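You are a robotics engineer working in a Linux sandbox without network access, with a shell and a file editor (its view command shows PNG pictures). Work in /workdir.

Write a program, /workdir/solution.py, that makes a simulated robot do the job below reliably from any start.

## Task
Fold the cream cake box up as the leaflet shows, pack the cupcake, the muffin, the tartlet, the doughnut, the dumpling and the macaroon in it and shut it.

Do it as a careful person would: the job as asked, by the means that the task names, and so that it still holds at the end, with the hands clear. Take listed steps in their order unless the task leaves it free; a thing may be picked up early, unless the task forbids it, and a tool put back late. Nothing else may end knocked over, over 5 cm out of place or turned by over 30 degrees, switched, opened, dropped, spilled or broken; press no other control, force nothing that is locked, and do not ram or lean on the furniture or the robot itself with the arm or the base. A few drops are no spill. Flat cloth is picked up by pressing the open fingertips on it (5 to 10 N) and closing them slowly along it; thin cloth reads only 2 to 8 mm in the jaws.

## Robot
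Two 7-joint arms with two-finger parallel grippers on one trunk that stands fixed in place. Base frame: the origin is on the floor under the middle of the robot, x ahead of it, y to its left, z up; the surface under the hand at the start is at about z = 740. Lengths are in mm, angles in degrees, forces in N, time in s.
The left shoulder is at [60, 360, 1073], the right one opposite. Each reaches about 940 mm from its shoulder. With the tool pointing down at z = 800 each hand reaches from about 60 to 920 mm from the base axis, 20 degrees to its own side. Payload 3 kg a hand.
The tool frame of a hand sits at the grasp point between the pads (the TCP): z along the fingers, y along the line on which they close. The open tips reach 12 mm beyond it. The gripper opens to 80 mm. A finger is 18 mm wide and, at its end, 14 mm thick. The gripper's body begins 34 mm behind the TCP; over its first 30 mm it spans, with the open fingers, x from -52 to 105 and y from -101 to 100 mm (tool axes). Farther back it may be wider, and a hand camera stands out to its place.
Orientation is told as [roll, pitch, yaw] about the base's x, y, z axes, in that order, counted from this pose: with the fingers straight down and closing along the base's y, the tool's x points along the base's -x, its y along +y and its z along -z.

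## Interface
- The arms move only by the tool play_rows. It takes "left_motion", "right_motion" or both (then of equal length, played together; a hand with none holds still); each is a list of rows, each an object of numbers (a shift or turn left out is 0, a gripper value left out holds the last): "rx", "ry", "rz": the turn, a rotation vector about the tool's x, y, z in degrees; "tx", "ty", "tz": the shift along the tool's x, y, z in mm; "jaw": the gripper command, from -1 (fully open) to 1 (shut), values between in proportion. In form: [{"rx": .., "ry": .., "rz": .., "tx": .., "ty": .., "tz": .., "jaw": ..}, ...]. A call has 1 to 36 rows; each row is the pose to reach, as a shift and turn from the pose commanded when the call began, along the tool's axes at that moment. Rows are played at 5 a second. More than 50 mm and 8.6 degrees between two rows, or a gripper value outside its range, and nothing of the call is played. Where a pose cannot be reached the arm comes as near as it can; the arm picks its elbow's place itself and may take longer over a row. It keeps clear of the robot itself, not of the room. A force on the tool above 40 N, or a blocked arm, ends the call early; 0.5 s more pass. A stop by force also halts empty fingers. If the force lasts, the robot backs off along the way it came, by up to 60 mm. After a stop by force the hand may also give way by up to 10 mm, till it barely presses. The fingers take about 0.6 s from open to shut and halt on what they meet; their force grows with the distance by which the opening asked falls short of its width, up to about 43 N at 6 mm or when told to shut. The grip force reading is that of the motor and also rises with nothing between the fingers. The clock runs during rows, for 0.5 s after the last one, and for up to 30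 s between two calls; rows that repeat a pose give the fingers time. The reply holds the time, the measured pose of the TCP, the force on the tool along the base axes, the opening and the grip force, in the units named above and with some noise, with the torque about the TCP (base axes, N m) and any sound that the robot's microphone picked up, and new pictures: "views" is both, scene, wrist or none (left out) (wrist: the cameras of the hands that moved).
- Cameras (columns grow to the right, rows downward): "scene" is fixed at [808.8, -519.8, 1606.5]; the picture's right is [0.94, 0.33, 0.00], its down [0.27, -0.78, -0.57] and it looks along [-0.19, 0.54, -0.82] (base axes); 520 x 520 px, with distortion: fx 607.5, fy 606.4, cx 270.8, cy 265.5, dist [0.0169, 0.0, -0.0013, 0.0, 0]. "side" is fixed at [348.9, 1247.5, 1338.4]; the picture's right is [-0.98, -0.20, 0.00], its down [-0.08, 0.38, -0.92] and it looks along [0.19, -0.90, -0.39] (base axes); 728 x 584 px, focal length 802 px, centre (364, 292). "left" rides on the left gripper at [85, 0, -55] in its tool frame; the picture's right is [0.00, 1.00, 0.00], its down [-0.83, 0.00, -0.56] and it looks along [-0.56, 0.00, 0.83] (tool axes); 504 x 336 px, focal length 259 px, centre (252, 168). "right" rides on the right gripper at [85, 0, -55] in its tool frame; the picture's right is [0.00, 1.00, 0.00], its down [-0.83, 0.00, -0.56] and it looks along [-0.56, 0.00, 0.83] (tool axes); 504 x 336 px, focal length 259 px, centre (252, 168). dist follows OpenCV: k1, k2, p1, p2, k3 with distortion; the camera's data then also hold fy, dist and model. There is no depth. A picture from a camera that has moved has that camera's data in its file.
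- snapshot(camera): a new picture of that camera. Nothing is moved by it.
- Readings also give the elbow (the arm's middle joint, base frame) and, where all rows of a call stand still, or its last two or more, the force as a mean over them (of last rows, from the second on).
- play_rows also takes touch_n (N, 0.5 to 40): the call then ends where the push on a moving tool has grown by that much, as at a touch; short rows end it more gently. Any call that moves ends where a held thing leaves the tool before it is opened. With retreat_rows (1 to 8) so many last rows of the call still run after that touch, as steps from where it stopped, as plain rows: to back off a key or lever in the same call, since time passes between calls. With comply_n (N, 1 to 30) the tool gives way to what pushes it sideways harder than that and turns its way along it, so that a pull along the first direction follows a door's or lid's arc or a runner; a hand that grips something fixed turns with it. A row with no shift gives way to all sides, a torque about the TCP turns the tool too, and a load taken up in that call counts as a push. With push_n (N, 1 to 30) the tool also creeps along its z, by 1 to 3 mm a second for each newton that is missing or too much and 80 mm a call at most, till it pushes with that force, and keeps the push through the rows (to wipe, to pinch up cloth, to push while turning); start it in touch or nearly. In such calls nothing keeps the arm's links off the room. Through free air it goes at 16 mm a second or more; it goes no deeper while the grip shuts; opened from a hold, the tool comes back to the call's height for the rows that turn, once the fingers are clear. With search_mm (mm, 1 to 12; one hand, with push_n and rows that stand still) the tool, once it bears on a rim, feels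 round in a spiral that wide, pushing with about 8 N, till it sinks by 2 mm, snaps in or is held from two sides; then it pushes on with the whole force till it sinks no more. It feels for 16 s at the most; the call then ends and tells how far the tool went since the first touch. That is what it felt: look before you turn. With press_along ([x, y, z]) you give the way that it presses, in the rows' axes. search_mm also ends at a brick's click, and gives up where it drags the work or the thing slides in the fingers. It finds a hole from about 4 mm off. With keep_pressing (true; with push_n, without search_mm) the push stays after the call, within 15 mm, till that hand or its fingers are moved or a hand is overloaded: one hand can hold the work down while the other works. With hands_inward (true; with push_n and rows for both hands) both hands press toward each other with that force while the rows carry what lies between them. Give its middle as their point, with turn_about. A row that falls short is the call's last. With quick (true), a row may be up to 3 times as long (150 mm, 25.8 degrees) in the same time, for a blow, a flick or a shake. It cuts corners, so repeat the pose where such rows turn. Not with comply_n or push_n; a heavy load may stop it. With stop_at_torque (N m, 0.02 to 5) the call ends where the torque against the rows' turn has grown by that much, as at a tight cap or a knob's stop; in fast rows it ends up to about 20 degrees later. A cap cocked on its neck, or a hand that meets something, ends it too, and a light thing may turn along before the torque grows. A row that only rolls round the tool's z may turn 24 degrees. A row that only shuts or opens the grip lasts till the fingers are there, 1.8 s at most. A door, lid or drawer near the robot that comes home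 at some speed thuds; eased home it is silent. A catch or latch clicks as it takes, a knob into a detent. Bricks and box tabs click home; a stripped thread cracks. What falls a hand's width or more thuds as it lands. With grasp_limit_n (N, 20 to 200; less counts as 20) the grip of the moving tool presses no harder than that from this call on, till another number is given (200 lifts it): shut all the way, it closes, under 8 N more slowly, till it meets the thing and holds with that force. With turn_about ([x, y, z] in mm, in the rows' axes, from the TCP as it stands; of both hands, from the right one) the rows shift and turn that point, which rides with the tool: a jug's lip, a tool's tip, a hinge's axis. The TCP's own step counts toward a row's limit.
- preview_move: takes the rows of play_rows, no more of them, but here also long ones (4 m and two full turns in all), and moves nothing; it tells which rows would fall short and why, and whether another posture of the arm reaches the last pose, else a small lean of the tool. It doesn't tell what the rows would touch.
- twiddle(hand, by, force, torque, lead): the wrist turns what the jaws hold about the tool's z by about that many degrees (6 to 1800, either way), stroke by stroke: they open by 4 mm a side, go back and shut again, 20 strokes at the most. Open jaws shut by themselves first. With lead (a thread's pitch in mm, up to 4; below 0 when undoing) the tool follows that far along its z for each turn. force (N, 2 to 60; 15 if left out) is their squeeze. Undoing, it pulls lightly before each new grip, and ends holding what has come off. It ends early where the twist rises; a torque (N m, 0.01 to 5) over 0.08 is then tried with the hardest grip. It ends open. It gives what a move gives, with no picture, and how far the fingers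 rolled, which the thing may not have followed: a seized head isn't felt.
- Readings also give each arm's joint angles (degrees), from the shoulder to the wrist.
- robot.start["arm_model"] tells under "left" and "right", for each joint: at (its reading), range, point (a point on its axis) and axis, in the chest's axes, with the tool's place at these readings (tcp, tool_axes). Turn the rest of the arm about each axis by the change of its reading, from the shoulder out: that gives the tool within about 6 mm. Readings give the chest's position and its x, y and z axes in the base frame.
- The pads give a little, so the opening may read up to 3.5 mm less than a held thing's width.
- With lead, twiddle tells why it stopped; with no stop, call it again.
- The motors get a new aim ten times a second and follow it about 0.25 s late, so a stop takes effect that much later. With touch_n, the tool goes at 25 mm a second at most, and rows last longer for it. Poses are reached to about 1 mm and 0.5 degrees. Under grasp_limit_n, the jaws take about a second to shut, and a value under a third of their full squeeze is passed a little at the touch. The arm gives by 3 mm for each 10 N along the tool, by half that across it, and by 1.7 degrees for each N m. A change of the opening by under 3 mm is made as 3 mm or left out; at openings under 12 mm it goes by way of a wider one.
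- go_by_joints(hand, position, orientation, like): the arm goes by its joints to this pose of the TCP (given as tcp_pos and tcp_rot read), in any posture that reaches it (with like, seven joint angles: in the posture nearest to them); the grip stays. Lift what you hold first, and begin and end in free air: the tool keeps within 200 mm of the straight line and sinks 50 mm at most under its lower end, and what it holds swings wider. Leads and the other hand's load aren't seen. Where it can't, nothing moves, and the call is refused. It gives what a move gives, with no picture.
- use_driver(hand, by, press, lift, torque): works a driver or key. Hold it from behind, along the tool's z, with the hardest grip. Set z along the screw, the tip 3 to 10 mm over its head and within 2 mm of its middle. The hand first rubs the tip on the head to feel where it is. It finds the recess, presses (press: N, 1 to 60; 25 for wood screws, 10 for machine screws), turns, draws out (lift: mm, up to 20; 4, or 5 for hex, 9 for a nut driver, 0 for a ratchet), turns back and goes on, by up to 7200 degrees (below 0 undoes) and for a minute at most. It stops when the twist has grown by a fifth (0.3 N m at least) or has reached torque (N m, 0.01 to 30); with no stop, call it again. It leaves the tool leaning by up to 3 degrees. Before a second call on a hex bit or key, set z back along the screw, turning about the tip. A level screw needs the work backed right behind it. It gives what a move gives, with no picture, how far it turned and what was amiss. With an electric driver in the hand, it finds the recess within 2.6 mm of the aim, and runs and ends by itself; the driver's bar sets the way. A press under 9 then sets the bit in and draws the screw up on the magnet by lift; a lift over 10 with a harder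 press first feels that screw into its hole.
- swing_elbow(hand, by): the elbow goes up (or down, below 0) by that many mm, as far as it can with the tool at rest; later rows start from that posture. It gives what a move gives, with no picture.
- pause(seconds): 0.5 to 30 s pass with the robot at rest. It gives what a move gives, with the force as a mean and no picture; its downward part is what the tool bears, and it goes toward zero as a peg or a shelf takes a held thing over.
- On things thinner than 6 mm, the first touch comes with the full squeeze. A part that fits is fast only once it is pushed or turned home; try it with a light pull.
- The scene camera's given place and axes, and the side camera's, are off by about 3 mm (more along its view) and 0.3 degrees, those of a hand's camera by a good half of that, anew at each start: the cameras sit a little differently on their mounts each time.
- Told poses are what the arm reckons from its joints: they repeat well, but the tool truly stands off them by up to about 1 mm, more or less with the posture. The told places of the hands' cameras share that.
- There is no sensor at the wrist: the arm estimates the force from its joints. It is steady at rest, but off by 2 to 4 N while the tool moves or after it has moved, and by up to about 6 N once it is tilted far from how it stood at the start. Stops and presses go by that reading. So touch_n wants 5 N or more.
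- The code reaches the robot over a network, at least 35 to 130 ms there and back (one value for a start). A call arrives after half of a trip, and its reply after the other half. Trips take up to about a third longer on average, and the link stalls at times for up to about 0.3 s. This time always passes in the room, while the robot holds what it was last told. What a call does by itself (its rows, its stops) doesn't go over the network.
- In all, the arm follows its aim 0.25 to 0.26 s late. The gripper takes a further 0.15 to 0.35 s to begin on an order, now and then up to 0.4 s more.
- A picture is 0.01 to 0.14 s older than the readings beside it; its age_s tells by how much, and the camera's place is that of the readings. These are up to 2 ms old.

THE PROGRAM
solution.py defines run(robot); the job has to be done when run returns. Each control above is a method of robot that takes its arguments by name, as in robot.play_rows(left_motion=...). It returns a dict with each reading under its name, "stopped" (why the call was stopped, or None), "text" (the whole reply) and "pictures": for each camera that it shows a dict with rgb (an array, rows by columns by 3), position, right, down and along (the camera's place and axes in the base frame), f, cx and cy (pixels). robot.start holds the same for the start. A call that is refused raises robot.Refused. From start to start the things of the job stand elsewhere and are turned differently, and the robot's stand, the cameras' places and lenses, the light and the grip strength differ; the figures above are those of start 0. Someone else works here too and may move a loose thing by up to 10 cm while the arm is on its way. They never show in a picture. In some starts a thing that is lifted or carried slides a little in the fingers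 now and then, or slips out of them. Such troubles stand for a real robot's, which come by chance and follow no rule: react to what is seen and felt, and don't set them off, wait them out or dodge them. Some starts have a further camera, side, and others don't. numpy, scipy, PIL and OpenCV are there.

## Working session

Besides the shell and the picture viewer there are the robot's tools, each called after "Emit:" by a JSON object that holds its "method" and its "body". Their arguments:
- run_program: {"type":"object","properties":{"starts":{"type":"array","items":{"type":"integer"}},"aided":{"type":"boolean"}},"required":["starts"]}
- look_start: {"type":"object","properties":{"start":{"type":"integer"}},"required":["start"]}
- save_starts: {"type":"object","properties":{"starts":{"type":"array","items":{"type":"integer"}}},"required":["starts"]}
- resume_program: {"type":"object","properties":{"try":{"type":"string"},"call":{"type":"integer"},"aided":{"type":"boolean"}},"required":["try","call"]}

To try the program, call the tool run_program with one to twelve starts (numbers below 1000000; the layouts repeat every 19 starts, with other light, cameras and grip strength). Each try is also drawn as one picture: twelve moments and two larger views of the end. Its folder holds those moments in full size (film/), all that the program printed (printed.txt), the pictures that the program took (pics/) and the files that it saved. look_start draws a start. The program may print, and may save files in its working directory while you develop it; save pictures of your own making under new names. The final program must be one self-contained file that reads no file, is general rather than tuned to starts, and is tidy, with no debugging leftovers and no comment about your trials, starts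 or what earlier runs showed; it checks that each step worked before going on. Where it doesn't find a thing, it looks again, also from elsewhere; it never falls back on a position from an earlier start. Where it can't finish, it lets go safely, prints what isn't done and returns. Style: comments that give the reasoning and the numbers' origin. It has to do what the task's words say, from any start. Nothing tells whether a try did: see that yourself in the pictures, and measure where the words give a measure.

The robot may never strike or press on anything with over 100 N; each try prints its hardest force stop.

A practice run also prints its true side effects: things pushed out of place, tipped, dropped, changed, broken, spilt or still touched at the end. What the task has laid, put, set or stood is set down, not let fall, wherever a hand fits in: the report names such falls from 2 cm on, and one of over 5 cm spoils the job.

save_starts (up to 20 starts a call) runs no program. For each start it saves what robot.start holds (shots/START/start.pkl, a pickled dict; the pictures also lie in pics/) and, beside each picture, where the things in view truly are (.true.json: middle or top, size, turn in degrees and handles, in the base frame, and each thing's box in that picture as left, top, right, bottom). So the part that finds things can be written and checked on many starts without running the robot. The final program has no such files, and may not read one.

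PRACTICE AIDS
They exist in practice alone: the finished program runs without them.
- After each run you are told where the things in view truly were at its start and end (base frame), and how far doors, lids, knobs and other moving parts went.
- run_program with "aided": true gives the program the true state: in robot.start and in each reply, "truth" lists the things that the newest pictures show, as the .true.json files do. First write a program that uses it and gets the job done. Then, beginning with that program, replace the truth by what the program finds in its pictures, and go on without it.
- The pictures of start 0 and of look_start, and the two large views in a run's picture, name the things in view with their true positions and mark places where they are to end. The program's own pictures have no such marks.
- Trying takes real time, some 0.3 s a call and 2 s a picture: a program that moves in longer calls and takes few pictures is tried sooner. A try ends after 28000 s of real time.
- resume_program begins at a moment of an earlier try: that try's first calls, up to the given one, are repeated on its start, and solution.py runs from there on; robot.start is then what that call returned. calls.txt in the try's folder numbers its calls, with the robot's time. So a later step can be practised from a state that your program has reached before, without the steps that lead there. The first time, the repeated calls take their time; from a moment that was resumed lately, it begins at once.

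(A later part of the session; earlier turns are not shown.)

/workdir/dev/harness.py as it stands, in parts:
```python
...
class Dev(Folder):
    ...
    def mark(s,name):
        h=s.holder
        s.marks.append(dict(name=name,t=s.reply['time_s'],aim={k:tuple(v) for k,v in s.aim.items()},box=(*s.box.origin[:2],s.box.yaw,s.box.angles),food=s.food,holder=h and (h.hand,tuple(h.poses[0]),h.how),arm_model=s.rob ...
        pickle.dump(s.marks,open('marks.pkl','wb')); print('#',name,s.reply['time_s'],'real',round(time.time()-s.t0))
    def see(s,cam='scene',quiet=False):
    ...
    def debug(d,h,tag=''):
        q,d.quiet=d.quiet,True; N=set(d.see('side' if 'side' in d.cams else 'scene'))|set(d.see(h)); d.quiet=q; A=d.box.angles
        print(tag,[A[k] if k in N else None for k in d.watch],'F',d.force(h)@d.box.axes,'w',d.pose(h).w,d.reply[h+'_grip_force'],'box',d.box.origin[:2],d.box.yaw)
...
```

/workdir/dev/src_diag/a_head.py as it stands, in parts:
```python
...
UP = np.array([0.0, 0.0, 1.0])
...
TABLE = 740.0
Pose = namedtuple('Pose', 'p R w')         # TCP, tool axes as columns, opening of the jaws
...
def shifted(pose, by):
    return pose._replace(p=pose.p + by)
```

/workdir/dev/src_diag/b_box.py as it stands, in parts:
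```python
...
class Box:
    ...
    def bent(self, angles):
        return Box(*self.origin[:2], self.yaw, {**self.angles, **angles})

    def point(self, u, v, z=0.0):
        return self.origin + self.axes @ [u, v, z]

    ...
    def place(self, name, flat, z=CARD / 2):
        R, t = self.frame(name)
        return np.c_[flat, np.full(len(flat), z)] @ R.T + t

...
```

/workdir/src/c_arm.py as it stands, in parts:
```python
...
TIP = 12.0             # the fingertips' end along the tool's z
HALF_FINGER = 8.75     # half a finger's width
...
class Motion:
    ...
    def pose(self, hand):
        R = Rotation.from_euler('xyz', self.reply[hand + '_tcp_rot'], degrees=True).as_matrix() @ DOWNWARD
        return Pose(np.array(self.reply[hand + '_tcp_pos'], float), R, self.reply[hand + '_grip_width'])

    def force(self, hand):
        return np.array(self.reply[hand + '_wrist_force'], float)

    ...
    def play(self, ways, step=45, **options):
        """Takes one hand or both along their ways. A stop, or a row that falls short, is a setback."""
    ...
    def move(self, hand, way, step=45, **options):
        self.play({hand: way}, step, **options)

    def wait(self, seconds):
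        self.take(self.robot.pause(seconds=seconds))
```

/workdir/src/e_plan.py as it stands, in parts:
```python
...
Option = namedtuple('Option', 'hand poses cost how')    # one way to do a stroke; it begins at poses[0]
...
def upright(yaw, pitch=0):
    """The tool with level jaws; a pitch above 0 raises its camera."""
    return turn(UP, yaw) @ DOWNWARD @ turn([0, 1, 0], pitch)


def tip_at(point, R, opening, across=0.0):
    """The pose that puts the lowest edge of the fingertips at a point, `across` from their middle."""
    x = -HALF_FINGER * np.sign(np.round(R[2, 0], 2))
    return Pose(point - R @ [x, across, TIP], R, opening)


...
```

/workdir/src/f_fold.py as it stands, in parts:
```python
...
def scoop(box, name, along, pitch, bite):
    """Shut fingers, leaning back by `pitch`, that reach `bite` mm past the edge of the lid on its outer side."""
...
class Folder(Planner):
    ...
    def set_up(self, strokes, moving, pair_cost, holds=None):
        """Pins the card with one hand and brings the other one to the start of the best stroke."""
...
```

```bash
cd /workdir && cat src/e_plan.py src/f_fold.py
```

```text
# ---------------------------------------------------------------------------- keeping clear
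Option = namedtuple('Option', 'hand poses cost how')    # one way to do a stroke; it begins at poses[0]
ARM_ROOM = 10          # the elbows' places are foreseen only roughly
HAND_ROOM = 14
THING_ROOM = 6
HOVER = 62             # fingertips this high pass over the walls


def upright(yaw, pitch=0):
    """The tool with level jaws; a pitch above 0 raises its camera."""
    return turn(UP, yaw) @ DOWNWARD @ turn([0, 1, 0], pitch)


def tip_at(point, R, opening, across=0.0):
    """The pose that puts the lowest edge of the fingertips at a point, `across` from their middle."""
    x = -HALF_FINGER * np.sign(np.round(R[2, 0], 2))
    return Pose(point - R @ [x, across, TIP], R, opening)


def at_height(pose, z):
    return shifted(pose, UP * (z - pose.p[2]))


def crossing(a, b):
    """A cost for hands that pass over to each other's side, where they bar each other's way."""
    left, right = (a, b) if a.hand == 'left' else (b, a)
    return max(0, right.poses[0].p[1] - left.poses[0].p[1] + 20) / 25


def roomy(gaps, wanted):
    """Whether a way keeps its distance, or at least comes no nearer than its ends are."""
    return min(gaps) >= min(wanted, gaps[0] - 2, gaps[-1] - 2)


class Planner(Motion):
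    """Chooses among poses, and finds ways to them, so that nothing is touched but the work."""

    def __init__(self, robot):
        super().__init__(robot)
        self.box = None
        self.things = np.zeros((0, 3))      # points on whatever else stands on the table

    def standing(self, boxes=None):
        rim = np.vstack([box.rim() for box in boxes or [self.box]])
        return rim[rim[:, 2] > TABLE + 7]

    def effort(self, hand, pose):
        arm = self.arms[hand]
        return abs(arm.yaw(pose) - arm.yaw(self.aim[hand])) / 200 + np.linalg.norm(pose.p - self.aim[hand].p) / 600

    def in_reach(self, options):
        """The options that are in reach, and their arms' spheres."""
        kept, spheres = [], []
        for hand in HANDS:
            own = [x for x in options if x.hand == hand and abs(self.arms[hand].twist(x.poses[0])) < 150]
            if own:
                ok, arm = self.solve(hand, [pose for option in own for pose in option.poses])
                ok = ok.reshape(len(own), -1).all(1)
                kept += [option._replace(cost=option.cost + self.effort(hand, option.poses[0]))
                         for option, good in zip(own, ok) if good]
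                spheres += list(arm.reshape(len(own), -1, *arm.shape[1:])[ok])
        return kept, spheres

    def clear_of_things(self, options):
        kept, walls = [], self.standing()
        for option in options:
            gap = min(hand_gap(pose, self.things) for pose in option.poses)
            if gap > THING_ROOM and min(hand_gap(pose, walls, False) for pose in option.poses) > 1:
                kept.append(option._replace(cost=option.cost + max(0, 20 - gap) / 5))
        return kept

    def pairs(self, strokes, holds, pair_cost, walls):
        """Yields the strokes and holds that get along with each other, the cheapest first."""
        strokes, stroke_arms = self.in_reach(self.clear_of_things(strokes))
        holds, hold_arms = self.in_reach(holds)
        ranked = []
        for i, stroke in enumerate(strokes):
            others = [j for j, hold in enumerate(holds) if hold.hand != stroke.hand]
            if others:
                gaps = arm_gap(stroke_arms[i][None], np.array([hold_arms[j] for j in others])).min(1)
                ranked += [(stroke.cost + holds[j].cost + pair_cost(stroke, holds[j]) + crossing(stroke, holds[j])
                            + max(0, 60 - gap) / 12, False, i, j) for j, gap in zip(others, gaps) if gap > ARM_ROOM]
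        heapq.heapify(ranked)
        skins = {}
        while ranked:
            cost, checked, i, j = heapq.heappop(ranked)
            if checked:
                yield strokes[i], holds[j]
                continue
            if j not in skins:
                pose = holds[j].poses[0]
                free = (all(hand_gap(shifted(pose, UP * z), walls) > 3 for z in (4, 15, 30, 45))
                        and hand_gap(pose, self.things) > HAND_ROOM)
                skins[j] = hand_points(pose) if free else None
            if skins[j] is not None:
                gap = min(hand_gap(pose, skins[j]) for pose in strokes[i].poses)
                if gap > HAND_ROOM:
                    heapq.heappush(ranked, (cost + max(0, 30 - gap) / 8, True, i, j))

    def route(self, hand, start, goal, other):
        """Rows from pose to pose past the other hand: over the walls, and if need be round the arm's own side."""
        arm, home = self.arms[hand], self.home(hand, start).p
        other_arm, skin = self.solve(OTHER[hand], [other])[1], hand_points(other)
        things = np.vstack([self.things, self.standing()])
        for side, rise in sorted(product((0, 0.3, 0.6, 1), (0, 50, 110, 190)), key=lambda k: 400 * k[0] + k[1]):
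            z = max(start.p[2], goal.p[2], TABLE + HOVER + TIP) + rise
            a, b = at_height(start, z), at_height(goal, z)
            way = [a] + [arm.carried(x, x.p + side * (home - x.p) * [1, 1, 0]) for x in (a, b)] + [b, goal]
            way = [x for x, before in zip(way, [start] + way)
                   if not (np.allclose(x.p, before.p) and np.allclose(x.R, before.R))]
            way = [x._replace(w=start.w) if x is a else x for x in way] or [goal]
            poses = [start] + self.rows(hand, way, 18, start)
            ok, spheres = self.solve(hand, poses)
            if (ok[np.argmax(ok):].all() and roomy(arm_gap(spheres, other_arm), ARM_ROOM)
                    and roomy([hand_gap(pose, skin) for pose in poses], HAND_ROOM + 8)
                    and roomy([hand_gap(pose, things) for pose in poses], THING_ROOM + 6)):
                return way
        return None

    def home(self, hand, like):
        """A place to wait, ahead of the arm's own shoulder and higher than the open lid."""
        arm = self.arms[hand]
        level = like._replace(R=upright(arm.yaw(like) - 0.15 * arm.twist(like)))
        return arm.carried(level, np.array([arm.shoulder[0] + 370, 1.15 * arm.shoulder[1], TABLE + 280]))

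    def legs(self, goals, keep=()):
        """Moves, one hand at a time, to the goals; a hand that is not to keep still may step aside first."""
        free = [hand for hand in HANDS if hand not in keep]
        for aside, order in product([()] + [(hand,) for hand in free] + list(permutations(free, 2)), permutations(goals)):
            at, legs = {hand: self.pose(hand) if hand in keep else self.aim[hand] for hand in HANDS}, []
            for hand, goal in ([(hand, self.home(hand, goals.get(hand, at[hand]))) for hand in aside]
                               + [(hand, goals[hand]) for hand in order]):
                way = self.route(hand, at[hand], goal, at[OTHER[hand]])
                if way is None:
                    break
                at[hand] = goal
                legs.append((hand, way))
            else:
                return legs
        return None

    def follow(self, legs):
        """The arms lag and cut corners, so they dwell after rising and before coming down."""
        for hand, way in legs:
            top = way[-2] if len(way) > 1 else self.aim[hand]
            self.move(hand, way[:-1][:1] + way[:-1] + [top] * 2 + self.rows(hand, way[-1:], 22, top))

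    def travel(self, hand, goal, keep=()):
        legs = self.legs({hand: goal}, keep)
        if legs is None:
            raise Setback(f'there is no free way for the {hand} hand')
        self.follow(legs)

# ---------------------------------------------------------------------------- folding
PRESS = 20             # N with which one hand pins the card while the other folds
JAW_STEP = 3.2         # the jaws make no smaller moves
SPAN = 76              # opening at which one pad works an edge while the other finger rests behind the crease


def overbend(rest):
    """Creases keep 63 % of the bend beyond their first 7 degrees, if it is held for some seconds."""
    return rest / 0.63 + 7.4


def fork(box, name, spot, heading, flip, bite, sink):
    """An open hand with one pad at a spot on a panel's free edge, `bite` mm of it below that edge.

    The other fingertip stays at its place behind the crease, `sink` mm deep, and keeps the card down
    there. With no sink it rides in the air instead.
    """
    reach = SPAN + FINGER / 2
    edge = box.place(name, [spot], 0)[0]
    line = edge - box.place(PANELS[name].parent, [spot - reach * np.array(cos_sin(heading))], CARD - (sink or 0))[0]
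    roll = np.degrees(np.arcsin(unit(line)[2]) - np.arcsin(bite / np.linalg.norm(line)))
    c, s = cos_sin(-3 if sink is None else min(roll, 14))
    out = unit(line * [1, 1, 0])
    across, down = c * out + s * UP, s * out - c * UP
    opening = SPAN if sink is None else SPAN - JAW_STEP * round((reach - line @ across) / JAW_STEP)
    R = np.column_stack([np.cross(flip * across, down), flip * across, down])
    return Pose(edge + (bite - TIP) * down - opening / 2 * across, R, opening)


def tongs(box, name, along, flip, bite, sink, squeeze=0.0):
    """An open hand astride a crease: one fingertip keeps the card down behind it, `sink` mm deep,
    and the other pad reaches `bite` mm past the panel's free edge."""
    panel, reach = PANELS[name], SPAN + FINGER / 2
    spot = (panel.hinge + panel.length * panel.out + along * np.cross(UP, panel.out))[:2]
    edge = box.place(name, [spot], 0)[0]
    anchor = box.place(panel.parent, [spot - reach * panel.out[:2]], CARD - sink)[0]
    out, ray = box.axes @ panel.out, box.frame(name)[0] @ panel.out
    down = -UP
    for _ in range(4):
        lip = edge + bite * (down if down @ out > -ray @ out else -ray)
        across = unit(lip - anchor)
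        down = across[2] * out - (across @ out) * UP
    opening = SPAN - JAW_STEP * round((reach - (lip - anchor) @ across + squeeze) / JAW_STEP)
    R = np.column_stack([np.cross(flip * across, down), flip * across, down])
    return Pose(lip - TIP * down - (opening + squeeze) / 2 * across, R, opening)


def scoop(box, name, along, pitch, bite):
    """Shut fingers, leaning back by `pitch`, that reach `bite` mm past the edge of the lid on its outer side."""
    panel = PANELS[name]
    R, ray = upright(box.yaw + 90, pitch), box.frame(name)[0] @ panel.out
    edge = box.place(name, [(along, panel.hinge[1] + panel.length)], 0)[0]
    inward = box.frame(name)[0][:, 2]
    lip = edge + bite * (R[:, 2] if R[:, 2] @ inward < 0 else -ray)
    return Pose(lip - R @ [np.copysign(HALF_FINGER, R[:, 0] @ inward), 0, TIP], R, 0)


class Folder(Planner):
    def __init__(self, robot):
        super().__init__(robot)
        self.holder = None

    def holds(self, moving):
        """Ways to pin the card with both fingertips on panels that lie flat and stay so."""
        box, rows = self.box, [-52, -18, 18, 52]
        if 'back wall' not in moving and abs(box.angles['back wall']) < 10:
            rows += [100, 138, 172, 205, 240]
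        options = []
        for hand, u, v, yaw, pitch in product(HANDS, (-70, -50, 0, 50, 70), rows, range(0, 360, 30), (-17, 0, 20, 35)):
            pose = tip_at(box.point(u, v, CARD), upright(box.yaw + yaw, pitch), 0)
            options.append(Option(hand, [pose], 1 + abs(pitch) / 40, (u, v)))
        if self.holder:
            options.append(self.holder._replace(cost=0))
        return options

    def let_go(self):
        if self.holder:
            hand, self.holder = self.holder.hand, None
            here = self.pose(hand)._replace(w=self.aim[hand].w)
            self.move(hand, [here, shifted(here, 8 * UP)], 4)

    def press(self, hold):
        hand, pose = hold.hand, hold.poses[0]
        sink = self.arms[hand].give(pose.p, -PRESS * UP)
        self.move(hand, [shifted(pose, UP * z) for z in (6, 3)] + [shifted(pose, sink * k) for k in np.linspace(0, 1, 7)])
        self.holder = hold
        if self.force(hand)[2] < PRESS / 2:
            raise Setback('the card is not pinned')

    def set_up(self, strokes, moving, pair_cost, holds=None):
        """Pins the card with one hand and brings the other one to the start of the best stroke."""
        boxes = [self.box.bent({name: self.box.angles[name] + k * (angle - self.box.angles[name])
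                                for name, angle in moving.items()}) for k in (0, 0.5, 0.75, 1)]
        for stroke, hold in islice(self.pairs(strokes, holds or self.holds(moving), pair_cost, self.standing(boxes)), 12):
            stays = self.holder is not None and hold.poses is self.holder.poses
            if stays:
                legs = self.legs({stroke.hand: stroke.poses[0]}, keep=[hold.hand])
            else:
                self.let_go()
                legs = self.legs({hold.hand: shifted(hold.poses[0], UP * 12), stroke.hand: stroke.poses[0]})
            # The arms lean toward each other as they work, and the card may shift.
            nearer = 25 * unit(hold.poses[0].p - stroke.poses[-1].p)
            work = [(hold.hand, hold.poses), (stroke.hand, [shifted(pose, nearer) for pose in stroke.poses + stroke.poses[:1]])]
            if legs and self.rehearse(legs + work):
                self.follow(legs)
                if not stays:
                    self.press(hold)
                return stroke
        raise Setback('the hands find no room at the ' + next(iter(moving)))

    def lean_in(self, hand, out, wanted):
        """Both arms are springy, so they lean toward each other until the force is there."""
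        for _ in range(3):
            missing = wanted - self.force(hand) @ out
            if missing < 1.5:
                break
            pushes = {hand: -missing * out, OTHER[hand]: missing * out}
            self.play({h: [shifted(self.aim[h], self.arms[h].give(self.aim[h].p, f) + 0.1 * f)]
                       for h, f in pushes.items()}, 2.5)

    def lift_edge(self, hand, first, stages, out, force, grounded):
        """Presses a pad against an edge and takes it up by friction, for as long as the edge stays on."""
        holder, pinned = OTHER[hand], self.aim[OTHER[hand]]
        beside = shifted(first, 5 * out)
        self.move(hand, [shifted(beside, z * UP) for z in (30, 12, 5, 3, 1.5, 0) + (-1,) * grounded])
        # Where the table has stopped the hand, that height is the true one.
        level = UP * (self.pose(hand).p[2] - beside.p[2] - 0.5) * grounded
        bias = self.force(hand) @ out
        self.move(hand, [shifted(first, level - 2.5 * out)], 2)
        for way in stages:
            self.lean_in(hand, out, force + bias)
            offset = self.aim[hand].p - first.p
            self.move(hand, [shifted(pose, offset) for pose in way[:7]])
            self.debug(hand)
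            if way[7:]: self.move(hand, [shifted(pose, offset) for pose in way[7:]]); self.debug(hand)
            first = way[-1]
            if self.force(hand) @ out - bias < force / 3 - 1:
                break
        self.wait(2)
        self.play({holder: [pinned], hand: [shifted(first, 12 * out)]}, 4)

    def pry(self, name, spots, moving, force):
        """Gets the edge of a panel up, which bends the creases in `moving` to those angles."""
        def pose_at(how, k, bite):
            box = self.box.bent({n: np.interp(k, (0, 1 if angle else 0.4), (self.box.angles[n], angle))
                                 for n, angle in moving.items()})
            return fork(box, name, *how, bite, min(10 * k, 2.5) if name == next(iter(moving)) else None)

        def bite_at(spot):
            height = self.box.place(name, [spot], 0)[0, 2] - TABLE
            return min(height - 1, 12) if height > 3 else 0

        strokes = []
        for hand, (spot, heading), flip in product(HANDS, spots, (1, -1)):
            how = spot, heading, flip
            start = shifted(pose_at(how, 0, bite_at(spot)), 5 * self.box.heading(heading))
            strokes.append(Option(hand, [shifted(start, HOVER * UP), start, pose_at(how, 1, bite_at(spot))], 0, how))

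        def pair_cost(stroke, hold):
            # The push has to aim at the holding hand, or the card swivels.
            return (np.cross(self.box.heading(stroke.how[1]), hold.poses[0].p - stroke.poses[1].p)[2] / 20) ** 2

        hand, poses, _, how = self.set_up(strokes, moving, pair_cost)
        self.see(hand)
        bite = bite_at(how[0])
        stages = [[pose_at(how, k, bite) for k in stage]
                  for stage in (np.linspace(0.04, 0.2, 5), np.linspace(0.25, 0.4, 4), np.linspace(0.44, 1, 14))]
        self.lift_edge(hand, pose_at(how, 0, bite), stages, self.box.heading(how[1]), force, bite == 0)
        self.move(hand, [at_height(poses[0], max(poses[0].p[2], self.aim[hand].p[2]))])
        self.debug(hand)

    def ear_pose(self, name, R, angle, clear=0.0):
        """Shut fingertips low against an ear's outer face, 38 mm from its crease."""
        middle, out, inward = self.box.crease(name)
        c, s = cos_sin(angle)
        inward = unit(inward * [1, 1, 0])
        ray, face = c * out + s * inward, s * out - c * inward
        u, v, _ = self.box.local(middle)
        corners = np.array(list(product((-HALF_FINGER, HALF_FINGER), (-FINGER, FINGER), (0,)))) @ R.T
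        point = self.box.point(np.sign(u) * 101, v, np.interp(angle, (25, 100, 145), (7, 26, 17))) + 38 * ray + ((corners @ face).max() + CARD / 2 + clear) * face
        return Pose(point - TIP * R[:, 2] - corners[:, 2].min() * UP, R, 0)

    def fold_ear(self, name):
        peak = overbend(86)
        inward = unit(self.box.crease(name)[2] * [1, 1, 0])
        strokes = []
        for hand, yaw, lean in product(HANDS, range(0, 360, 30), (6, 12, 18)):
            # The tips lead: a push higher up would tip the side inward and dig the ear's end into the card.
            R = turn(np.cross(inward, UP), lean) @ upright(self.box.yaw + yaw)
            start = self.ear_pose(name, R, 0, 14)
            poses = [at_height(start, TABLE + HOVER + TIP), start, self.ear_pose(name, R, 70), self.ear_pose(name, R, peak)]
            strokes.append(Option(hand, poses, abs(lean - 14) / 8 + 3 * abs(R[:, 1] @ inward), R))
        stroke = self.set_up(strokes, {name: peak}, lambda a, b: np.linalg.norm(a.poses[1].p - b.poses[0].p) / 300)
        hand, R = stroke.hand, stroke.how
        self.see(hand)
        self.move(hand, [self.ear_pose(name, R, 0, 14)], 20)
        self.move(hand, [self.ear_pose(name, R, a) for a in np.linspace(0, 75, 7)], 14)
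        self.see(hand)
        self.move(hand, [self.ear_pose(name, R, a) for a in np.linspace(85, 105, 3)], 14)
        self.see(hand)
        self.move(hand, [self.ear_pose(name, R, a) for a in np.linspace(115, peak, 3)], 14)
        back = self.ear_pose(name, R, 70, 4)
        way = [self.ear_pose(name, R, 105), back, at_height(back, TABLE + HOVER + TIP)]
        self.see(hand)
        self.wait(4)
        self.move(hand, way, 20)
        self.see(hand)
```

```bash
cd /workdir && cat dev/harness.py dev/mk.py dev/x15.py dev/x16.py dev/x17.py
```

```text
# ---- dev harness
import pickle, time
np.set_printoptions(suppress=True, linewidth=200, precision=1)
def truth_list(r):
    t=r.get('truth'); return t if isinstance(t,list) else t['things']
class Dev(Folder):
    quiet=False; cams=()
    def __init__(s,robot):
        if 'arm_model' not in robot.start: robot.start['arm_model']=STATE['arm_model']
        super().__init__(robot); s.marks=[]; s.food={}; s.t0=time.time()
        if STATE:
            s.aim={h:Pose(*p) for h,p in STATE['aim'].items()}; s.box=Box(*STATE['box']); s.food=STATE['food']; s.mkthings()
            h=STATE['holder']; s.holder=h and Option(h[0],[Pose(*h[1])],0,h[2])
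            for k in HANDS:
                if np.linalg.norm(s.force(k))<5 and np.linalg.norm(s.aim[k].p-s.pose(k).p)>3: s.aim[k]=s.pose(k)._replace(w=s.aim[k].w); print('resync',k)
    def mkthings(s):
        a=np.radians(np.arange(0,360,20))
        s.things=np.vstack([np.c_[c[0]+23*np.cos(a),c[1]+23*np.sin(a),a*0+z] for c in s.food.values() for z in(752,770)]+[np.zeros((0,3))])
    def mark(s,name):
        h=s.holder
        s.marks.append(dict(name=name,t=s.reply['time_s'],aim={k:tuple(v) for k,v in s.aim.items()},box=(*s.box.origin[:2],s.box.yaw,s.box.angles),food=s.food,holder=h and (h.hand,tuple(h.poses[0]),h.how),arm_model=s.robot.start['arm_model']))
        pickle.dump(s.marks,open('marks.pkl','wb')); print('#',name,s.reply['time_s'],'real',round(time.time()-s.t0))
    def see(s,cam='scene',quiet=False):
        L=truth_list(s.robot.snapshot(camera=cam))
        T={t['name'][15:]:t for t in L if t['name'].startswith('cream')}
        for t in L:
            if t['name'] in('cupcake','muffin','tartlet','doughnut','dumpling','macaroon'): s.food[t['name']]=t['centre']
        s.mkthings()
        A=dict(s.box.angles) if s.box else dict.fromkeys(PANELS,0.0)
        new={k:v['now'] for k,v in T.items() if 'now' in v}; ch={k:v for k,v in new.items() if abs(v-A[k])>0.5}; A.update(new)
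        if '' in T: s.box=Box(*T['']['centre'][:2],T['']['yaw'],A)
        else: s.box=s.box.bent(A)
        if not s.quiet: print('   SEE',cam,ch,[T['']['centre'],T['']['yaw'],T['']['tilt']] if '' in T else None,len(T))
        s.T=T; return T
    def play(s,rows,step=45,**k):
        try: super().play(rows,step,**k)
        finally:
            for h in rows:
                p=s.pose(h); F=s.force(h); JOINTS.append((h,tuple(p),s.reply[h+'_joint angles'],F,tuple(s.aim[h]),s.reply[h+'_torque']))
                if not s.quiet and np.linalg.norm(F)>4.5: print(' ',h[0],s.reply['time_s'],s.box.local(p.p),'e',(p.p-rows[h][-1].p)@s.box.axes,'F',F@s.box.axes,'w',p.w,'| oF',s.force(OTHER[h])@s.box.axes)
            ex=[l for l in s.reply['text'].split('\n') if l and not l.startswith(('time_s','left_','right_','chest','stops so','left joints','right joints'))]
            if ex: print('  TXT',str(ex)[:130])
            pickle.dump(JOINTS,open('joints.pkl','wb'))
    watch=('back wall','lid','lid flap','left lid wing','right lid wing')
    def debug(d,h,tag=''):
        q,d.quiet=d.quiet,True; N=set(d.see('side' if 'side' in d.cams else 'scene'))|set(d.see(h)); d.quiet=q; A=d.box.angles
        print(tag,[A[k] if k in N else None for k in d.watch],'F',d.force(h)@d.box.axes,'w',d.pose(h).w,d.reply[h+'_grip_force'],'box',d.box.origin[:2],d.box.yaw)
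    def rehearse(s,legs):
        ok=super().rehearse(legs)
        if not ok: print('  (rehearsal failed)')
        return ok
    def set_up(s,*a):
        t=time.process_time(); c=super().set_up(*a)
        d=lambda o:(o.hand,round(s.arms[o.hand].yaw(o.poses[0])-s.box.yaw),round(np.degrees(np.arcsin(o.poses[0].R[2,0]))))
        print('  PAIR',d(c),[x for x in c.how if np.isscalar(x)],'hold',d(s.holder),s.holder.how,round(time.process_time()-t,1),'s')
        b=s.box; q,s.quiet=s.quiet,True; s.see(); s.quiet=q
        if np.linalg.norm(b.origin-s.box.origin)>3: print('  !! box shifted in set-up',s.box.origin-b.origin)
        return c
JOINTS=[]
# mk.py experiment [run_folder mark]  -> builds solution.py (dev version); prints call number for resume
import sys,glob,pickle,base64,os
src=''.join(open(f).read() for f in sorted(glob.glob('/workdir/src/[a-y]_*.py')))
st=None
if len(sys.argv)>2:
    d=glob.glob(f'/workdir/runs/{sys.argv[2]}*')[0]
    st=[m for m in pickle.load(open(d+'/marks.pkl','rb')) if m['name']==sys.argv[3]][-1]
    n=[l.split()[0] for l in open(d+'/calls.txt') if l.split()[0].isdigit() and float(l.split()[1])<=st['t']+0.051 and 'snapshot' not in l]
    print('resume',os.path.basename(d),'call',n[-1])
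s='\nimport pickle,base64\nSTATE=pickle.loads(base64.b64decode(%r))\n'%base64.b64encode(pickle.dumps(st))
open('/workdir/solution.py','w').write(src+s+open('/workdir/dev/harness.py').read()+open(f'/workdir/dev/{sys.argv[1]}.py').read())
def tong(d,name,places,peak):
    def P(how,a,lean=0):
        b=d.box.bent({name:a,'back wall':0,'lid':0})
        sq=np.interp(a,(a0,a0+15,90),(0,7,4))
        return tongs(b,name,*how,10,5,sq)
    a0=d.box.angles[name]
    def S(how):
        p=P(how,a0); out=d.box.axes@PANELS[name].out
        return Pose(p.p+4*out,p.R,min(80,p.w+8))
    strokes=[Option(h,[shifted(S(how),UP*60),S(how),P(how,115),P(how,peak)],0,how) for h in HANDS for how in product(places,(1,-1))]
    h,poses,_,how=d.set_up(strokes,{name:peak,'back wall':0},lambda a,b:abs(b.how[0])/40+abs(b.how[1])/60)
    d.debug(h)
    d.move(h,[S(how)],15)
    ways=[[P(how,a) for a in G] for G in(np.linspace(a0,60,6),range(65,91,5),range(95,126,5),np.linspace(130,peak,6))]
    out=[shifted(ways[-1][-1],UP*z) for z in(3,8,16,30,55)]
    for w in ways:
        d.move(h,w); d.debug(h)
    d.wait(4); d.move(h,out); d.debug(h); d.mark(name)
def run(robot):
    d=Dev(robot); d.cams=('side',); d.see('right'); d.quiet=True; flat={'back wall':0,'lid':0}
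    tong(d,'left lid wing',(-25,),162)
    d.pry('lid flap',[((u,298),90) for u in(-50,0,50)],{'lid flap':75,**flat},14); d.mark('flap')
    tong(d,'lid flap',(0,),162)
def run(robot):
    d=Dev(robot); d.cams=('side',); d.see('right'); d.quiet=True
    S=lambda b,l,bite,along=0: scoop(d.box.bent({'back wall':b,'lid':l}),'lid',along,45,bite)
    ev=d.box.axes[:,1]; print(S(3,3,5).R.T@d.box.axes)
    first=shifted(S(3,3,4),12*ev)
    strokes=[Option('left',[shifted(first,UP*70),first,S(45,12,15),S(88,35,20)],0,(0,))]
    holds=[Option('right',[tip_at(d.box.point(u,-74,46),upright(d.box.yaw+90,p),0)],0,(u,-73)) for u in(-20,-40) for p in(-40,)]
    h,_,_,how=d.set_up(strokes,{'back wall':88,'lid':35},lambda a,b:0,holds)
    d.debug(h); d.box=d.box.bent({'back wall':3})
    d.move(h,[first],20); d.move(h,[S(3,3,4)],3); d.debug(h)
    for G in(((5,5,5),(8,7,6),(12,10,8)),((18,13,11),(26,14,14),(35,14,17)),((45,12,20),(60,12,20)),((75,12,20),(88,14,20)),((90,25,20),(90,38,20)),((90,48,20),(90,58,20)),((90,63,20),)):
        d.move(h,[S(*x) for x in G],15); d.debug(h,G[-1]); print('    oF',d.force('right')@d.box.axes)
    d.mark('upright')
    d.let_go(); d.move('right',[shifted(d.aim['right'],-50*ev+UP*10)],20); d.debug('right')
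    b0=d.box
    for l in (70,76,82,88,93):
        d.move(h,[S(90,l,20)],5); d.see('right'); d.debug(h,l)
        assert np.linalg.norm(d.box.origin[:2]-[576,122])<20
        if l==70: d.mark('ajar')
    d.wait(5); d.move(h,[shifted(d.aim[h],UP*80)],8); d.see('right'); d.debug(h)
def run(robot):
    d=Dev(robot); d.cams=('side',); d.see('right'); d.quiet=True; h='left'
    S=lambda b,l,bite,along=0: scoop(d.box.bent({'back wall':b,'lid':l}),'lid',along,45,bite)
    R=d.aim['right'].R
    T=lambda v,z: Pose(d.box.point(-20,v,z)-R@[-HALF_FINGER,0,TIP],R,0)
    d.play({'right':[T(-80,57)],'left':[S(90,73,20)]},15); d.see('right'); d.debug(h)
    d.move('right',[T(-65,57)],4); d.see('right'); d.debug(h)
    d.move(h,[S(90,80,20)],3); d.see('right'); d.debug(h)
    d.move('right',[T(-120,70)],20); d.mark('tucked')
    for l in (85,89,91.5):
        d.move(h,[S(90,l,20)],2); d.see('right'); d.debug(h,l)
    d.wait(5); d.move(h,[shifted(d.aim[h],UP*30)],4); d.see('right'); d.debug(h)
    for _ in range(2): d.wait(10); d.see('right'); d.debug(h)
```

Emit:
{"method": "resume_program", "body": {"try": "072_start0", "call": 464, "aided": true}}

```text
start 0: the program ran to its end; ended at 691 s after 39 calls; force stops 0; side effects: order box lid is still touched; picture: runs/073_start0/film.png
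truly, at the start (base frame, mm): cream cake box middle [572.0, 117.0, 741.0], turned 1.0 degrees; cupcake middle [590.0, -228.0, 754.0], turned -3.0 degrees; cream cake box inside top [572.0, 119.0, 743.0], turned 1.0 degrees; muffin middle [720.0, -254.0, 755.0], turned -153.0 degrees; tartlet middle [611.0, -96.0, 752.0], turned 5.0 degrees; doughnut middle [448.0, -168.0, 754.0], turned 89.0 degrees; dumpling middle [528.0, -154.0, 755.0], turned -11.0 degrees; macaroon middle [733.0, -76.0, 755.0], turned 81.0 degrees; cream cake box left side middle [452.0, 115.0, 741.0], turned to 0.0 degrees (shut 90.0, open 0.0); cream cake box back wall middle [570.0, 215.0, 741.0], turned to -0.0 degrees (shut 90.0, open 0.0); cream cake box left back ear middle [450.0, 212.0, 741.0], turned to 0.0 degrees (shut 90.0, open 0.0); cream cake box front wall middle [574.0, 19.0, 741.0], turned to -0.0 degrees (shut 90.0, open 0.0); cream cake box left front ear middle [454.0, 14.0, 741.0], turned to -0.0 degrees (shut 90.0, open 0.0); cream cake box lid middle [569.0, 308.0, 741.0], turned to 0.0 degrees (shut 90.0, open 0.0); cream cake box left lid wing middle [458.0, 309.0, 741.0], turned to 0.0 degrees (shut 90.0, open 0.0); cream cake box wall top middle [575.0, -6.0, 741.0], turned to -0.0 degrees (shut 90.0, open 0.0)
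truly, at the end (base frame, mm): cream cake box middle [582.0, 96.0, 741.0], turned -3.0 degrees; cupcake middle [590.0, -228.0, 754.0], turned -3.0 degrees; muffin middle [720.0, -254.0, 755.0], turned -153.0 degrees; tartlet middle [611.0, -96.0, 752.0], turned 5.0 degrees; doughnut middle [448.0, -168.0, 754.0], turned 89.0 degrees; dumpling middle [528.0, -154.0, 755.0], turned -11.0 degrees; macaroon middle [733.0, -76.0, 755.0], turned 81.0 degrees; cream cake box lid flap middle [579.0, 33.0, 797.0], turned to 90.3 degrees (shut 90.0, open 0.0); cream cake box wall top middle [579.0, 23.0, 785.0], turned to 81.3 degrees (shut 90.0, open 0.0); cream cake box lid middle [583.0, 106.0, 799.0], turned to 82.2 degrees (shut 90.0, open 0.0); cream cake box inner wall middle [579.0, 27.0, 764.0], turned to 97.7 degrees (shut 90.0, open 0.0); cream cake box front wall middle [579.0, 20.0, 763.0], turned to 89.4 degrees (shut 90.0, open 0.0); cream cake box right lid wing middle [676.0, 95.0, 784.0], turned to 93.1 degrees (shut 90.0, open 0.0); cream cake box left lid wing middle [488.0, 105.0, 784.0], turned to 88.3 degrees (shut 90.0, open 0.0); cream cake box right side middle [682.0, 92.0, 763.0], turned to 89.2 degrees (shut 90.0, open 0.0); cream cake box left side middle [483.0, 101.0, 763.0], turned to 89.2 degrees (shut 90.0, open 0.0)
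truly, parts that move: cream cake box left side turns from 90 (shut) to 0 (open) degrees: 0 at the start, 0 to 89.2 on the way, 89.2 at the end; cream cake box back wall turns from 90 (shut) to 0 (open) degrees: -0 at the start, -0 to 90.6 on the way, 90.6 at the end; cream cake box left back ear turns from 90 (shut) to 0 (open) degrees: 0 at the start, 0 to 0 on the way, 0 at the end; cream cake box front wall turns from 90 (shut) to 0 (open) degrees: -0 at the start, -0 to 90.6 on the way, 89.4 at the end; cream cake box left front ear turns from 90 (shut) to 0 (open) degrees: -0 at the start, -0 to -0 on the way, -0 at the end; cream cake box lid turns from 90 (shut) to 0 (open) degrees: 0 at the start, 0 to 91.2 on the way, 82.2 at the end; cream cake box left lid wing turns from 90 (shut) to 0 (open) degrees: 0 at the start, 0 to 88.3 on the way, 88.3 at the end; cream cake box wall top turns from 90 (shut) to 0 (open) degrees: -0 at the start, -0 to 81.3 on the way, 81.3 at the end
   SEE right {} [[578.0, 112.0, 741.0], -2.0, 0] 10
 [90.6, 71.9, 86.8, 88.3, 93.3] F [-0.5  1.6  4.4] w 0.0 33.4 box [579. 107.] -2.0
 [90.6, 71.8, 101.9, 88.3, 93.3] F [-0.3  3.   5. ] w 0.0 33.3 box [579. 107.] -2.0
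 [None, 78.7, 110.8, 88.3, 93.3] F [0.2 3.9 8.3] w 0.0 33.6 box [581. 105.] -3.0
# tucked 656.2 real 15
85 [None, 84.3, 94.4, 88.3, 93.3] F [0.5 2.3 1.3] w 0.0 34.1 box [581. 102.] -3.0
89 [None, 88.7, 91.4, 88.3, 93.3] F [0.6 1.4 0.3] w 0.0 33.5 box [582.  99.] -3.0
91.5 [None, 91.2, 89.3, 88.3, 93.3] F [0.6 1.1 2.9] w 0.0 33.4 box [582.  97.] -3.0
 [None, 82.1, 90.3, 88.3, 93.3] F [0.5 1.7 2. ] w 0.0 33.6 box [582.  96.] -3.0
 [None, 82.2, 90.3, 88.3, 93.1] F [0.4 1.6 2.5] w 0.0 32.9 box [582.  96.] -3.0
 [None, 82.2, 90.3, 88.3, 93.1] F [0.4 1.8 2.5] w 0.0 33.9 box [582.  96.] -3.0
```

View /workdir/runs/073_start0/film.png

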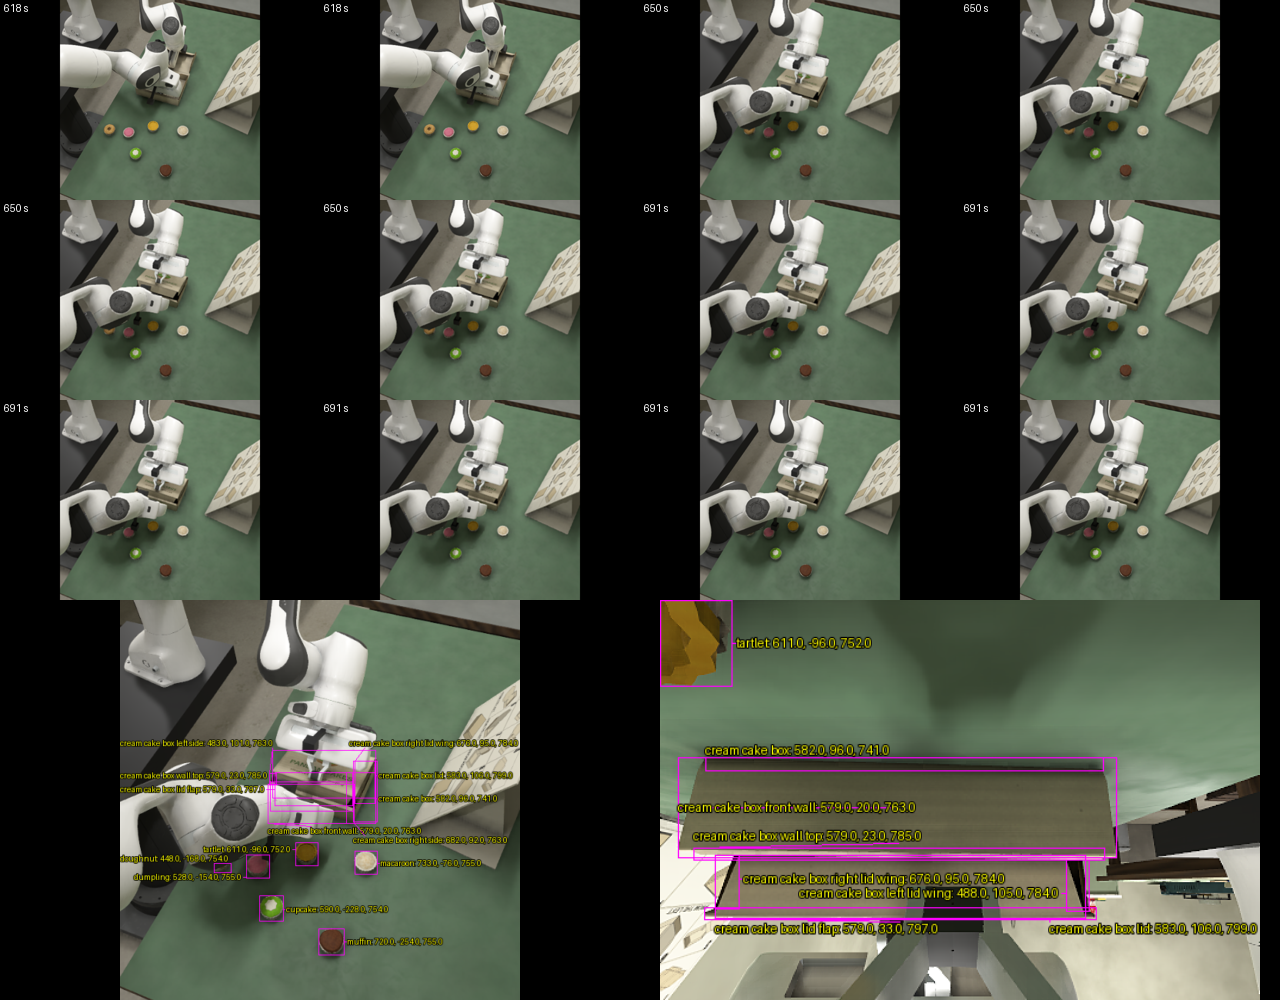

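```bash
cd /workdir && cat > dev/x18.py <<'E'
def run(robot):
    d=Dev(robot); d.cams=('side',); d.see('right'); d.quiet=True; h='left'
    S=lambda b,l,bite,along=0: scoop(d.box.bent({'back wall':b,'lid':l}),'lid',along,45,bite)
    for l in (89,92,93.5,95,96):
        d.move(h,[S(90,l,20)],2); d.see('right'); d.debug(h,l)
        if d.force(h)[2]>18: break
    d.wait(20); d.debug(h); d.move(h,[shifted(d.aim[h],UP*130)],8); d.see('right'); d.debug(h)
    for _ in range(2): d.wait(10); d.see('right'); d.debug(h)
E
python3 dev/mk.py x18 073 tucked
```

```text
resume 073_start0 call 478
```

Emit:
{"method": "resume_program", "body": {"try": "073_start0", "call": 478, "aided": true}}

```text
start 0: the program ran to its end; ended at 710 s after 36 calls; force stops 0; side effects: none; picture: runs/074_start0/film.png
truly, at the start (base frame, mm): cream cake box middle [572.0, 117.0, 741.0], turned 1.0 degrees; cupcake middle [590.0, -228.0, 754.0], turned -3.0 degrees; cream cake box inside top [572.0, 119.0, 743.0], turned 1.0 degrees; muffin middle [720.0, -254.0, 755.0], turned -153.0 degrees; tartlet middle [611.0, -96.0, 752.0], turned 5.0 degrees; doughnut middle [448.0, -168.0, 754.0], turned 89.0 degrees; dumpling middle [528.0, -154.0, 755.0], turned -11.0 degrees; macaroon middle [733.0, -76.0, 755.0], turned 81.0 degrees; cream cake box left side middle [452.0, 115.0, 741.0], turned to 0.0 degrees (shut 90.0, open 0.0); cream cake box back wall middle [570.0, 215.0, 741.0], turned to -0.0 degrees (shut 90.0, open 0.0); cream cake box left back ear middle [450.0, 212.0, 741.0], turned to 0.0 degrees (shut 90.0, open 0.0); cream cake box front wall middle [574.0, 19.0, 741.0], turned to -0.0 degrees (shut 90.0, open 0.0); cream cake box left front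 ear middle [454.0, 14.0, 741.0], turned to -0.0 degrees (shut 90.0, open 0.0); cream cake box lid middle [569.0, 308.0, 741.0], turned to 0.0 degrees (shut 90.0, open 0.0); cream cake box left lid wing middle [458.0, 309.0, 741.0], turned to 0.0 degrees (shut 90.0, open 0.0); cream cake box wall top middle [575.0, -6.0, 741.0], turned to -0.0 degrees (shut 90.0, open 0.0)
truly, at the end (base frame, mm): cream cake box middle [581.0, 92.0, 741.0], turned -3.0 degrees; cupcake middle [590.0, -228.0, 754.0], turned -3.0 degrees; cream cake box inside top [581.0, 94.0, 743.0], turned -3.0 degrees; muffin middle [720.0, -254.0, 755.0], turned -153.0 degrees; tartlet middle [611.0, -96.0, 752.0], turned 5.0 degrees; doughnut middle [448.0, -168.0, 754.0], turned 89.0 degrees; dumpling middle [528.0, -154.0, 755.0], turned -11.0 degrees; macaroon middle [733.0, -76.0, 755.0], turned 81.0 degrees; cream cake box wall top middle [577.0, 19.0, 785.0], turned to 81.3 degrees (shut 90.0, open 0.0); cream cake box front wall middle [577.0, 15.0, 763.0], turned to 89.4 degrees (shut 90.0, open 0.0); cream cake box inner wall middle [578.0, 22.0, 764.0], turned to 97.7 degrees (shut 90.0, open 0.0); cream cake box lid flap middle [583.0, 129.0, 905.0], turned to 87.0 degrees (shut 90.0, open 0.0); cream cake box lid middle [585.0, 170.0, 843.0], turned to 57.3 degrees (shut 90.0, open 0.0); cream cake box left side middle [482.0, 97.0, 763.0], turned to 89.4 degrees (shut 90.0, open 0.0); cream cake box right lid wing middle [678.0, 149.0, 840.0], turned to 93.1 degrees (shut 90.0, open 0.0); cream cake box left lid wing middle [489.0, 159.0, 840.0], turned to 88.3 degrees (shut 90.0, open 0.0)
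truly, parts that move: cream cake box left side turns from 90 (shut) to 0 (open) degrees: 0 at the start, 0 to 89.4 on the way, 89.4 at the end; cream cake box back wall turns from 90 (shut) to 0 (open) degrees: -0 at the start, -0 to -0 on the way, -0 at the end; cream cake box left back ear turns from 90 (shut) to 0 (open) degrees: 0 at the start, 0 to 0 on the way, 0 at the end; cream cake box front wall turns from 90 (shut) to 0 (open) degrees: -0 at the start, -0 to 89.4 on the way, 89.4 at the end; cream cake box left front ear turns from 90 (shut) to 0 (open) degrees: -0 at the start, -0 to -0 on the way, -0 at the end; cream cake box lid turns from 90 (shut) to 0 (open) degrees: 0 at the start, 0 to 93.4 on the way, 57.3 at the end; cream cake box left lid wing turns from 90 (shut) to 0 (open) degrees: 0 at the start, 0 to 88.3 on the way, 88.3 at the end; cream cake box wall top turns from 90 (shut) to 0 (open) degrees: -0 at the start, -0 to 81.3 on the way, 81.3 at the end
   SEE right {'lid flap': 95.8, 'lid': 79.5} [[580.0, 103.0, 741.0], -3.0, 0] 10
89 [None, 88.4, 91.7, 88.3, 93.3] F [0.6 2.5 2.3] w 0.0 33.4 box [581. 100.] -3.0
92 [None, 91.5, 88.9, 88.3, 93.3] F [-2.   0.7  3.8] w 0.0 33.1 box [581.  98.] -3.0
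93.5 [None, 92.1, 88.3, 88.3, 93.3] F [-1.   1.7  7.1] w 0.0 33.7 box [581.  98.] -3.0
95 [None, 92.3, 88.0, 88.3, 93.3] F [-1.7  0.7 15. ] w 0.0 33.1 box [581.  98.] -3.0
96 [None, 92.5, 87.7, 88.3, 93.3] F [-1.3  0.6 20.2] w 0.0 33.1 box [581.  98.] -3.0
 [None, 93.4, 86.7, 88.3, 93.3] F [-1.3  0.8 20. ] w 0.0 33.0 box [581.  99.] -3.0
 [None, 57.3, 87.0, 88.3, 93.1] F [1.6 0.7 0.7] w 0.0 32.8 box [581.  92.] -3.0
 [None, 57.3, 87.0, 88.3, 93.1] F [1.3 0.7 0.8] w 0.0 33.3 box [581.  92.] -3.0
 [None, 57.3, 87.0, 88.3, 93.1] F [1.2 0.6 0.8] w 0.0 33.5 box [581.  92.] -3.0
```

```bash
cd /workdir && cat > dev/x19.py <<'E'
def run(robot):
    d=Dev(robot); d.cams=('side',); d.see('right'); d.quiet=True
    S=lambda b,l,bite,along=0: scoop(d.box.bent({'back wall':b,'lid':l}),'lid',along,45,bite)
    ev=d.box.axes[:,1]
    first=shifted(S(3,3,4),12*ev)
    strokes=[Option('left',[shifted(first,UP*70+40*ev),first,S(45,12,15),S(88,35,20)],0,(0,))]
    holds=[Option('right',[tip_at(d.box.point(u,-74,46),upright(d.box.yaw+90,p),0)],0,(u,-73)) for u in(-20,-40) for p in(-40,)]
    h,_,_,how=d.set_up(strokes,{'back wall':88,'lid':25},lambda a,b:0,holds)
    d.debug(h); d.box=d.box.bent({'back wall':3})
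    d.move(h,[shifted(first,10*ev),first],20); d.move(h,[S(3,3,4)],3); d.debug(h)
    for G in(((5,5,5),(8,7,6),(12,10,8)),((18,13,11),(26,14,14),(35,14,17)),((45,12,20),(60,12,20),(75,12,20),(88,14,20)),((90,25,20),(90,38,20),(90,48,20))):
        d.move(h,[S(*x) for x in G],15); d.debug(h,G[-1])
    d.mark('upright')
    r=d.pose('right')._replace(w=0)
    d.play({'right':[r,shifted(r,-10*ev+UP*4),shifted(r,-35*ev+UP*6),shifted(r,-60*ev+UP*10)],'left':[S(90,50,20),S(90,54,20),S(90,60,22),S(90,66,30),S(90,70,45)]},30); d.debug('right')
    d.mark('ajar')
    def K(lam,phi,lean,r=25):
        b=d.box.bent({'back wall':90,'lid':lam,'lid flap':phi}); R=upright(d.box.yaw+90,-lean)
        return Pose(b.place('lid flap',[(0,263.5+r)],0)[0]-R@[-HALF_FINGER,0,TIP],R,0)
    A=d.box.angles; lam,phi=A['lid'],A['lid flap']; ev=d.box.axes[:,1]
    k=K(lam,phi,25)
    d.move('right',[shifted(k,-40*ev+UP*15),shifted(k,UP*15),shifted(k,UP*15),k,K(lam+1,phi+5,25)],20); d.debug('right')
    stop=Pose(d.box.point(0,79,36)-d.aim[h].R@[HALF_FINGER,0,TIP],d.aim[h].R,60)
    d.move(h,[shifted(d.aim[h],UP*15+10*ev),shifted(stop,12*ev+40*UP),shifted(stop,12*ev),shifted(stop,12*ev),stop],20); d.debug('right')
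    d.mark('backed')
    b0=d.box
    for l,p,le in ((71,60,15),(71,75,5),(71,90,0),(71,109,0)):
        d.box=b0; d.move('right',[K(l,p,le)],4); d.debug('right',(l,p))
    for _ in range(4):
        if -d.force('right')@ev>11: break
        d.play({'right':[shifted(d.aim['right'],2*ev)],'left':[shifted(d.aim['left'],-2*ev)]},2); d.debug('right')
    for _ in range(4):
        z=d.pose('right').p[2]-TIP-TABLE
        if z<48: break
        d.move('right',[shifted(d.aim['right'],min(8,z-47)*(-UP-0.25*ev))],3); d.debug('right',z)
    d.move('right',[shifted(d.aim['right'],-15*ev)],5); d.debug('right'); d.mark('tucked')
    top=tip_at(d.box.point(0,-50,46),d.aim['right'].R,0)
    d.move('right',[shifted(d.aim['right'],UP*40),shifted(top,UP*42),shifted(top,UP*42)],25); d.debug('right')
    d.move('right',[top],4); d.debug('right')
    d.move('right',[shifted(top,UP*30),shifted(top,UP*40-80*ev)._replace(R=upright(d.box.yaw+90,-30))],10); d.debug('right')
    d.move('left',[shifted(d.aim['left'],40*ev+UP*10)],5); d.see('left'); d.debug('right'); d.mark('shut')
    for _ in range(3): d.wait(15); d.see('left'); d.debug('right')
E
python3 dev/mk.py x19 069 flap
```

```text
resume 069_start0 call 400
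```

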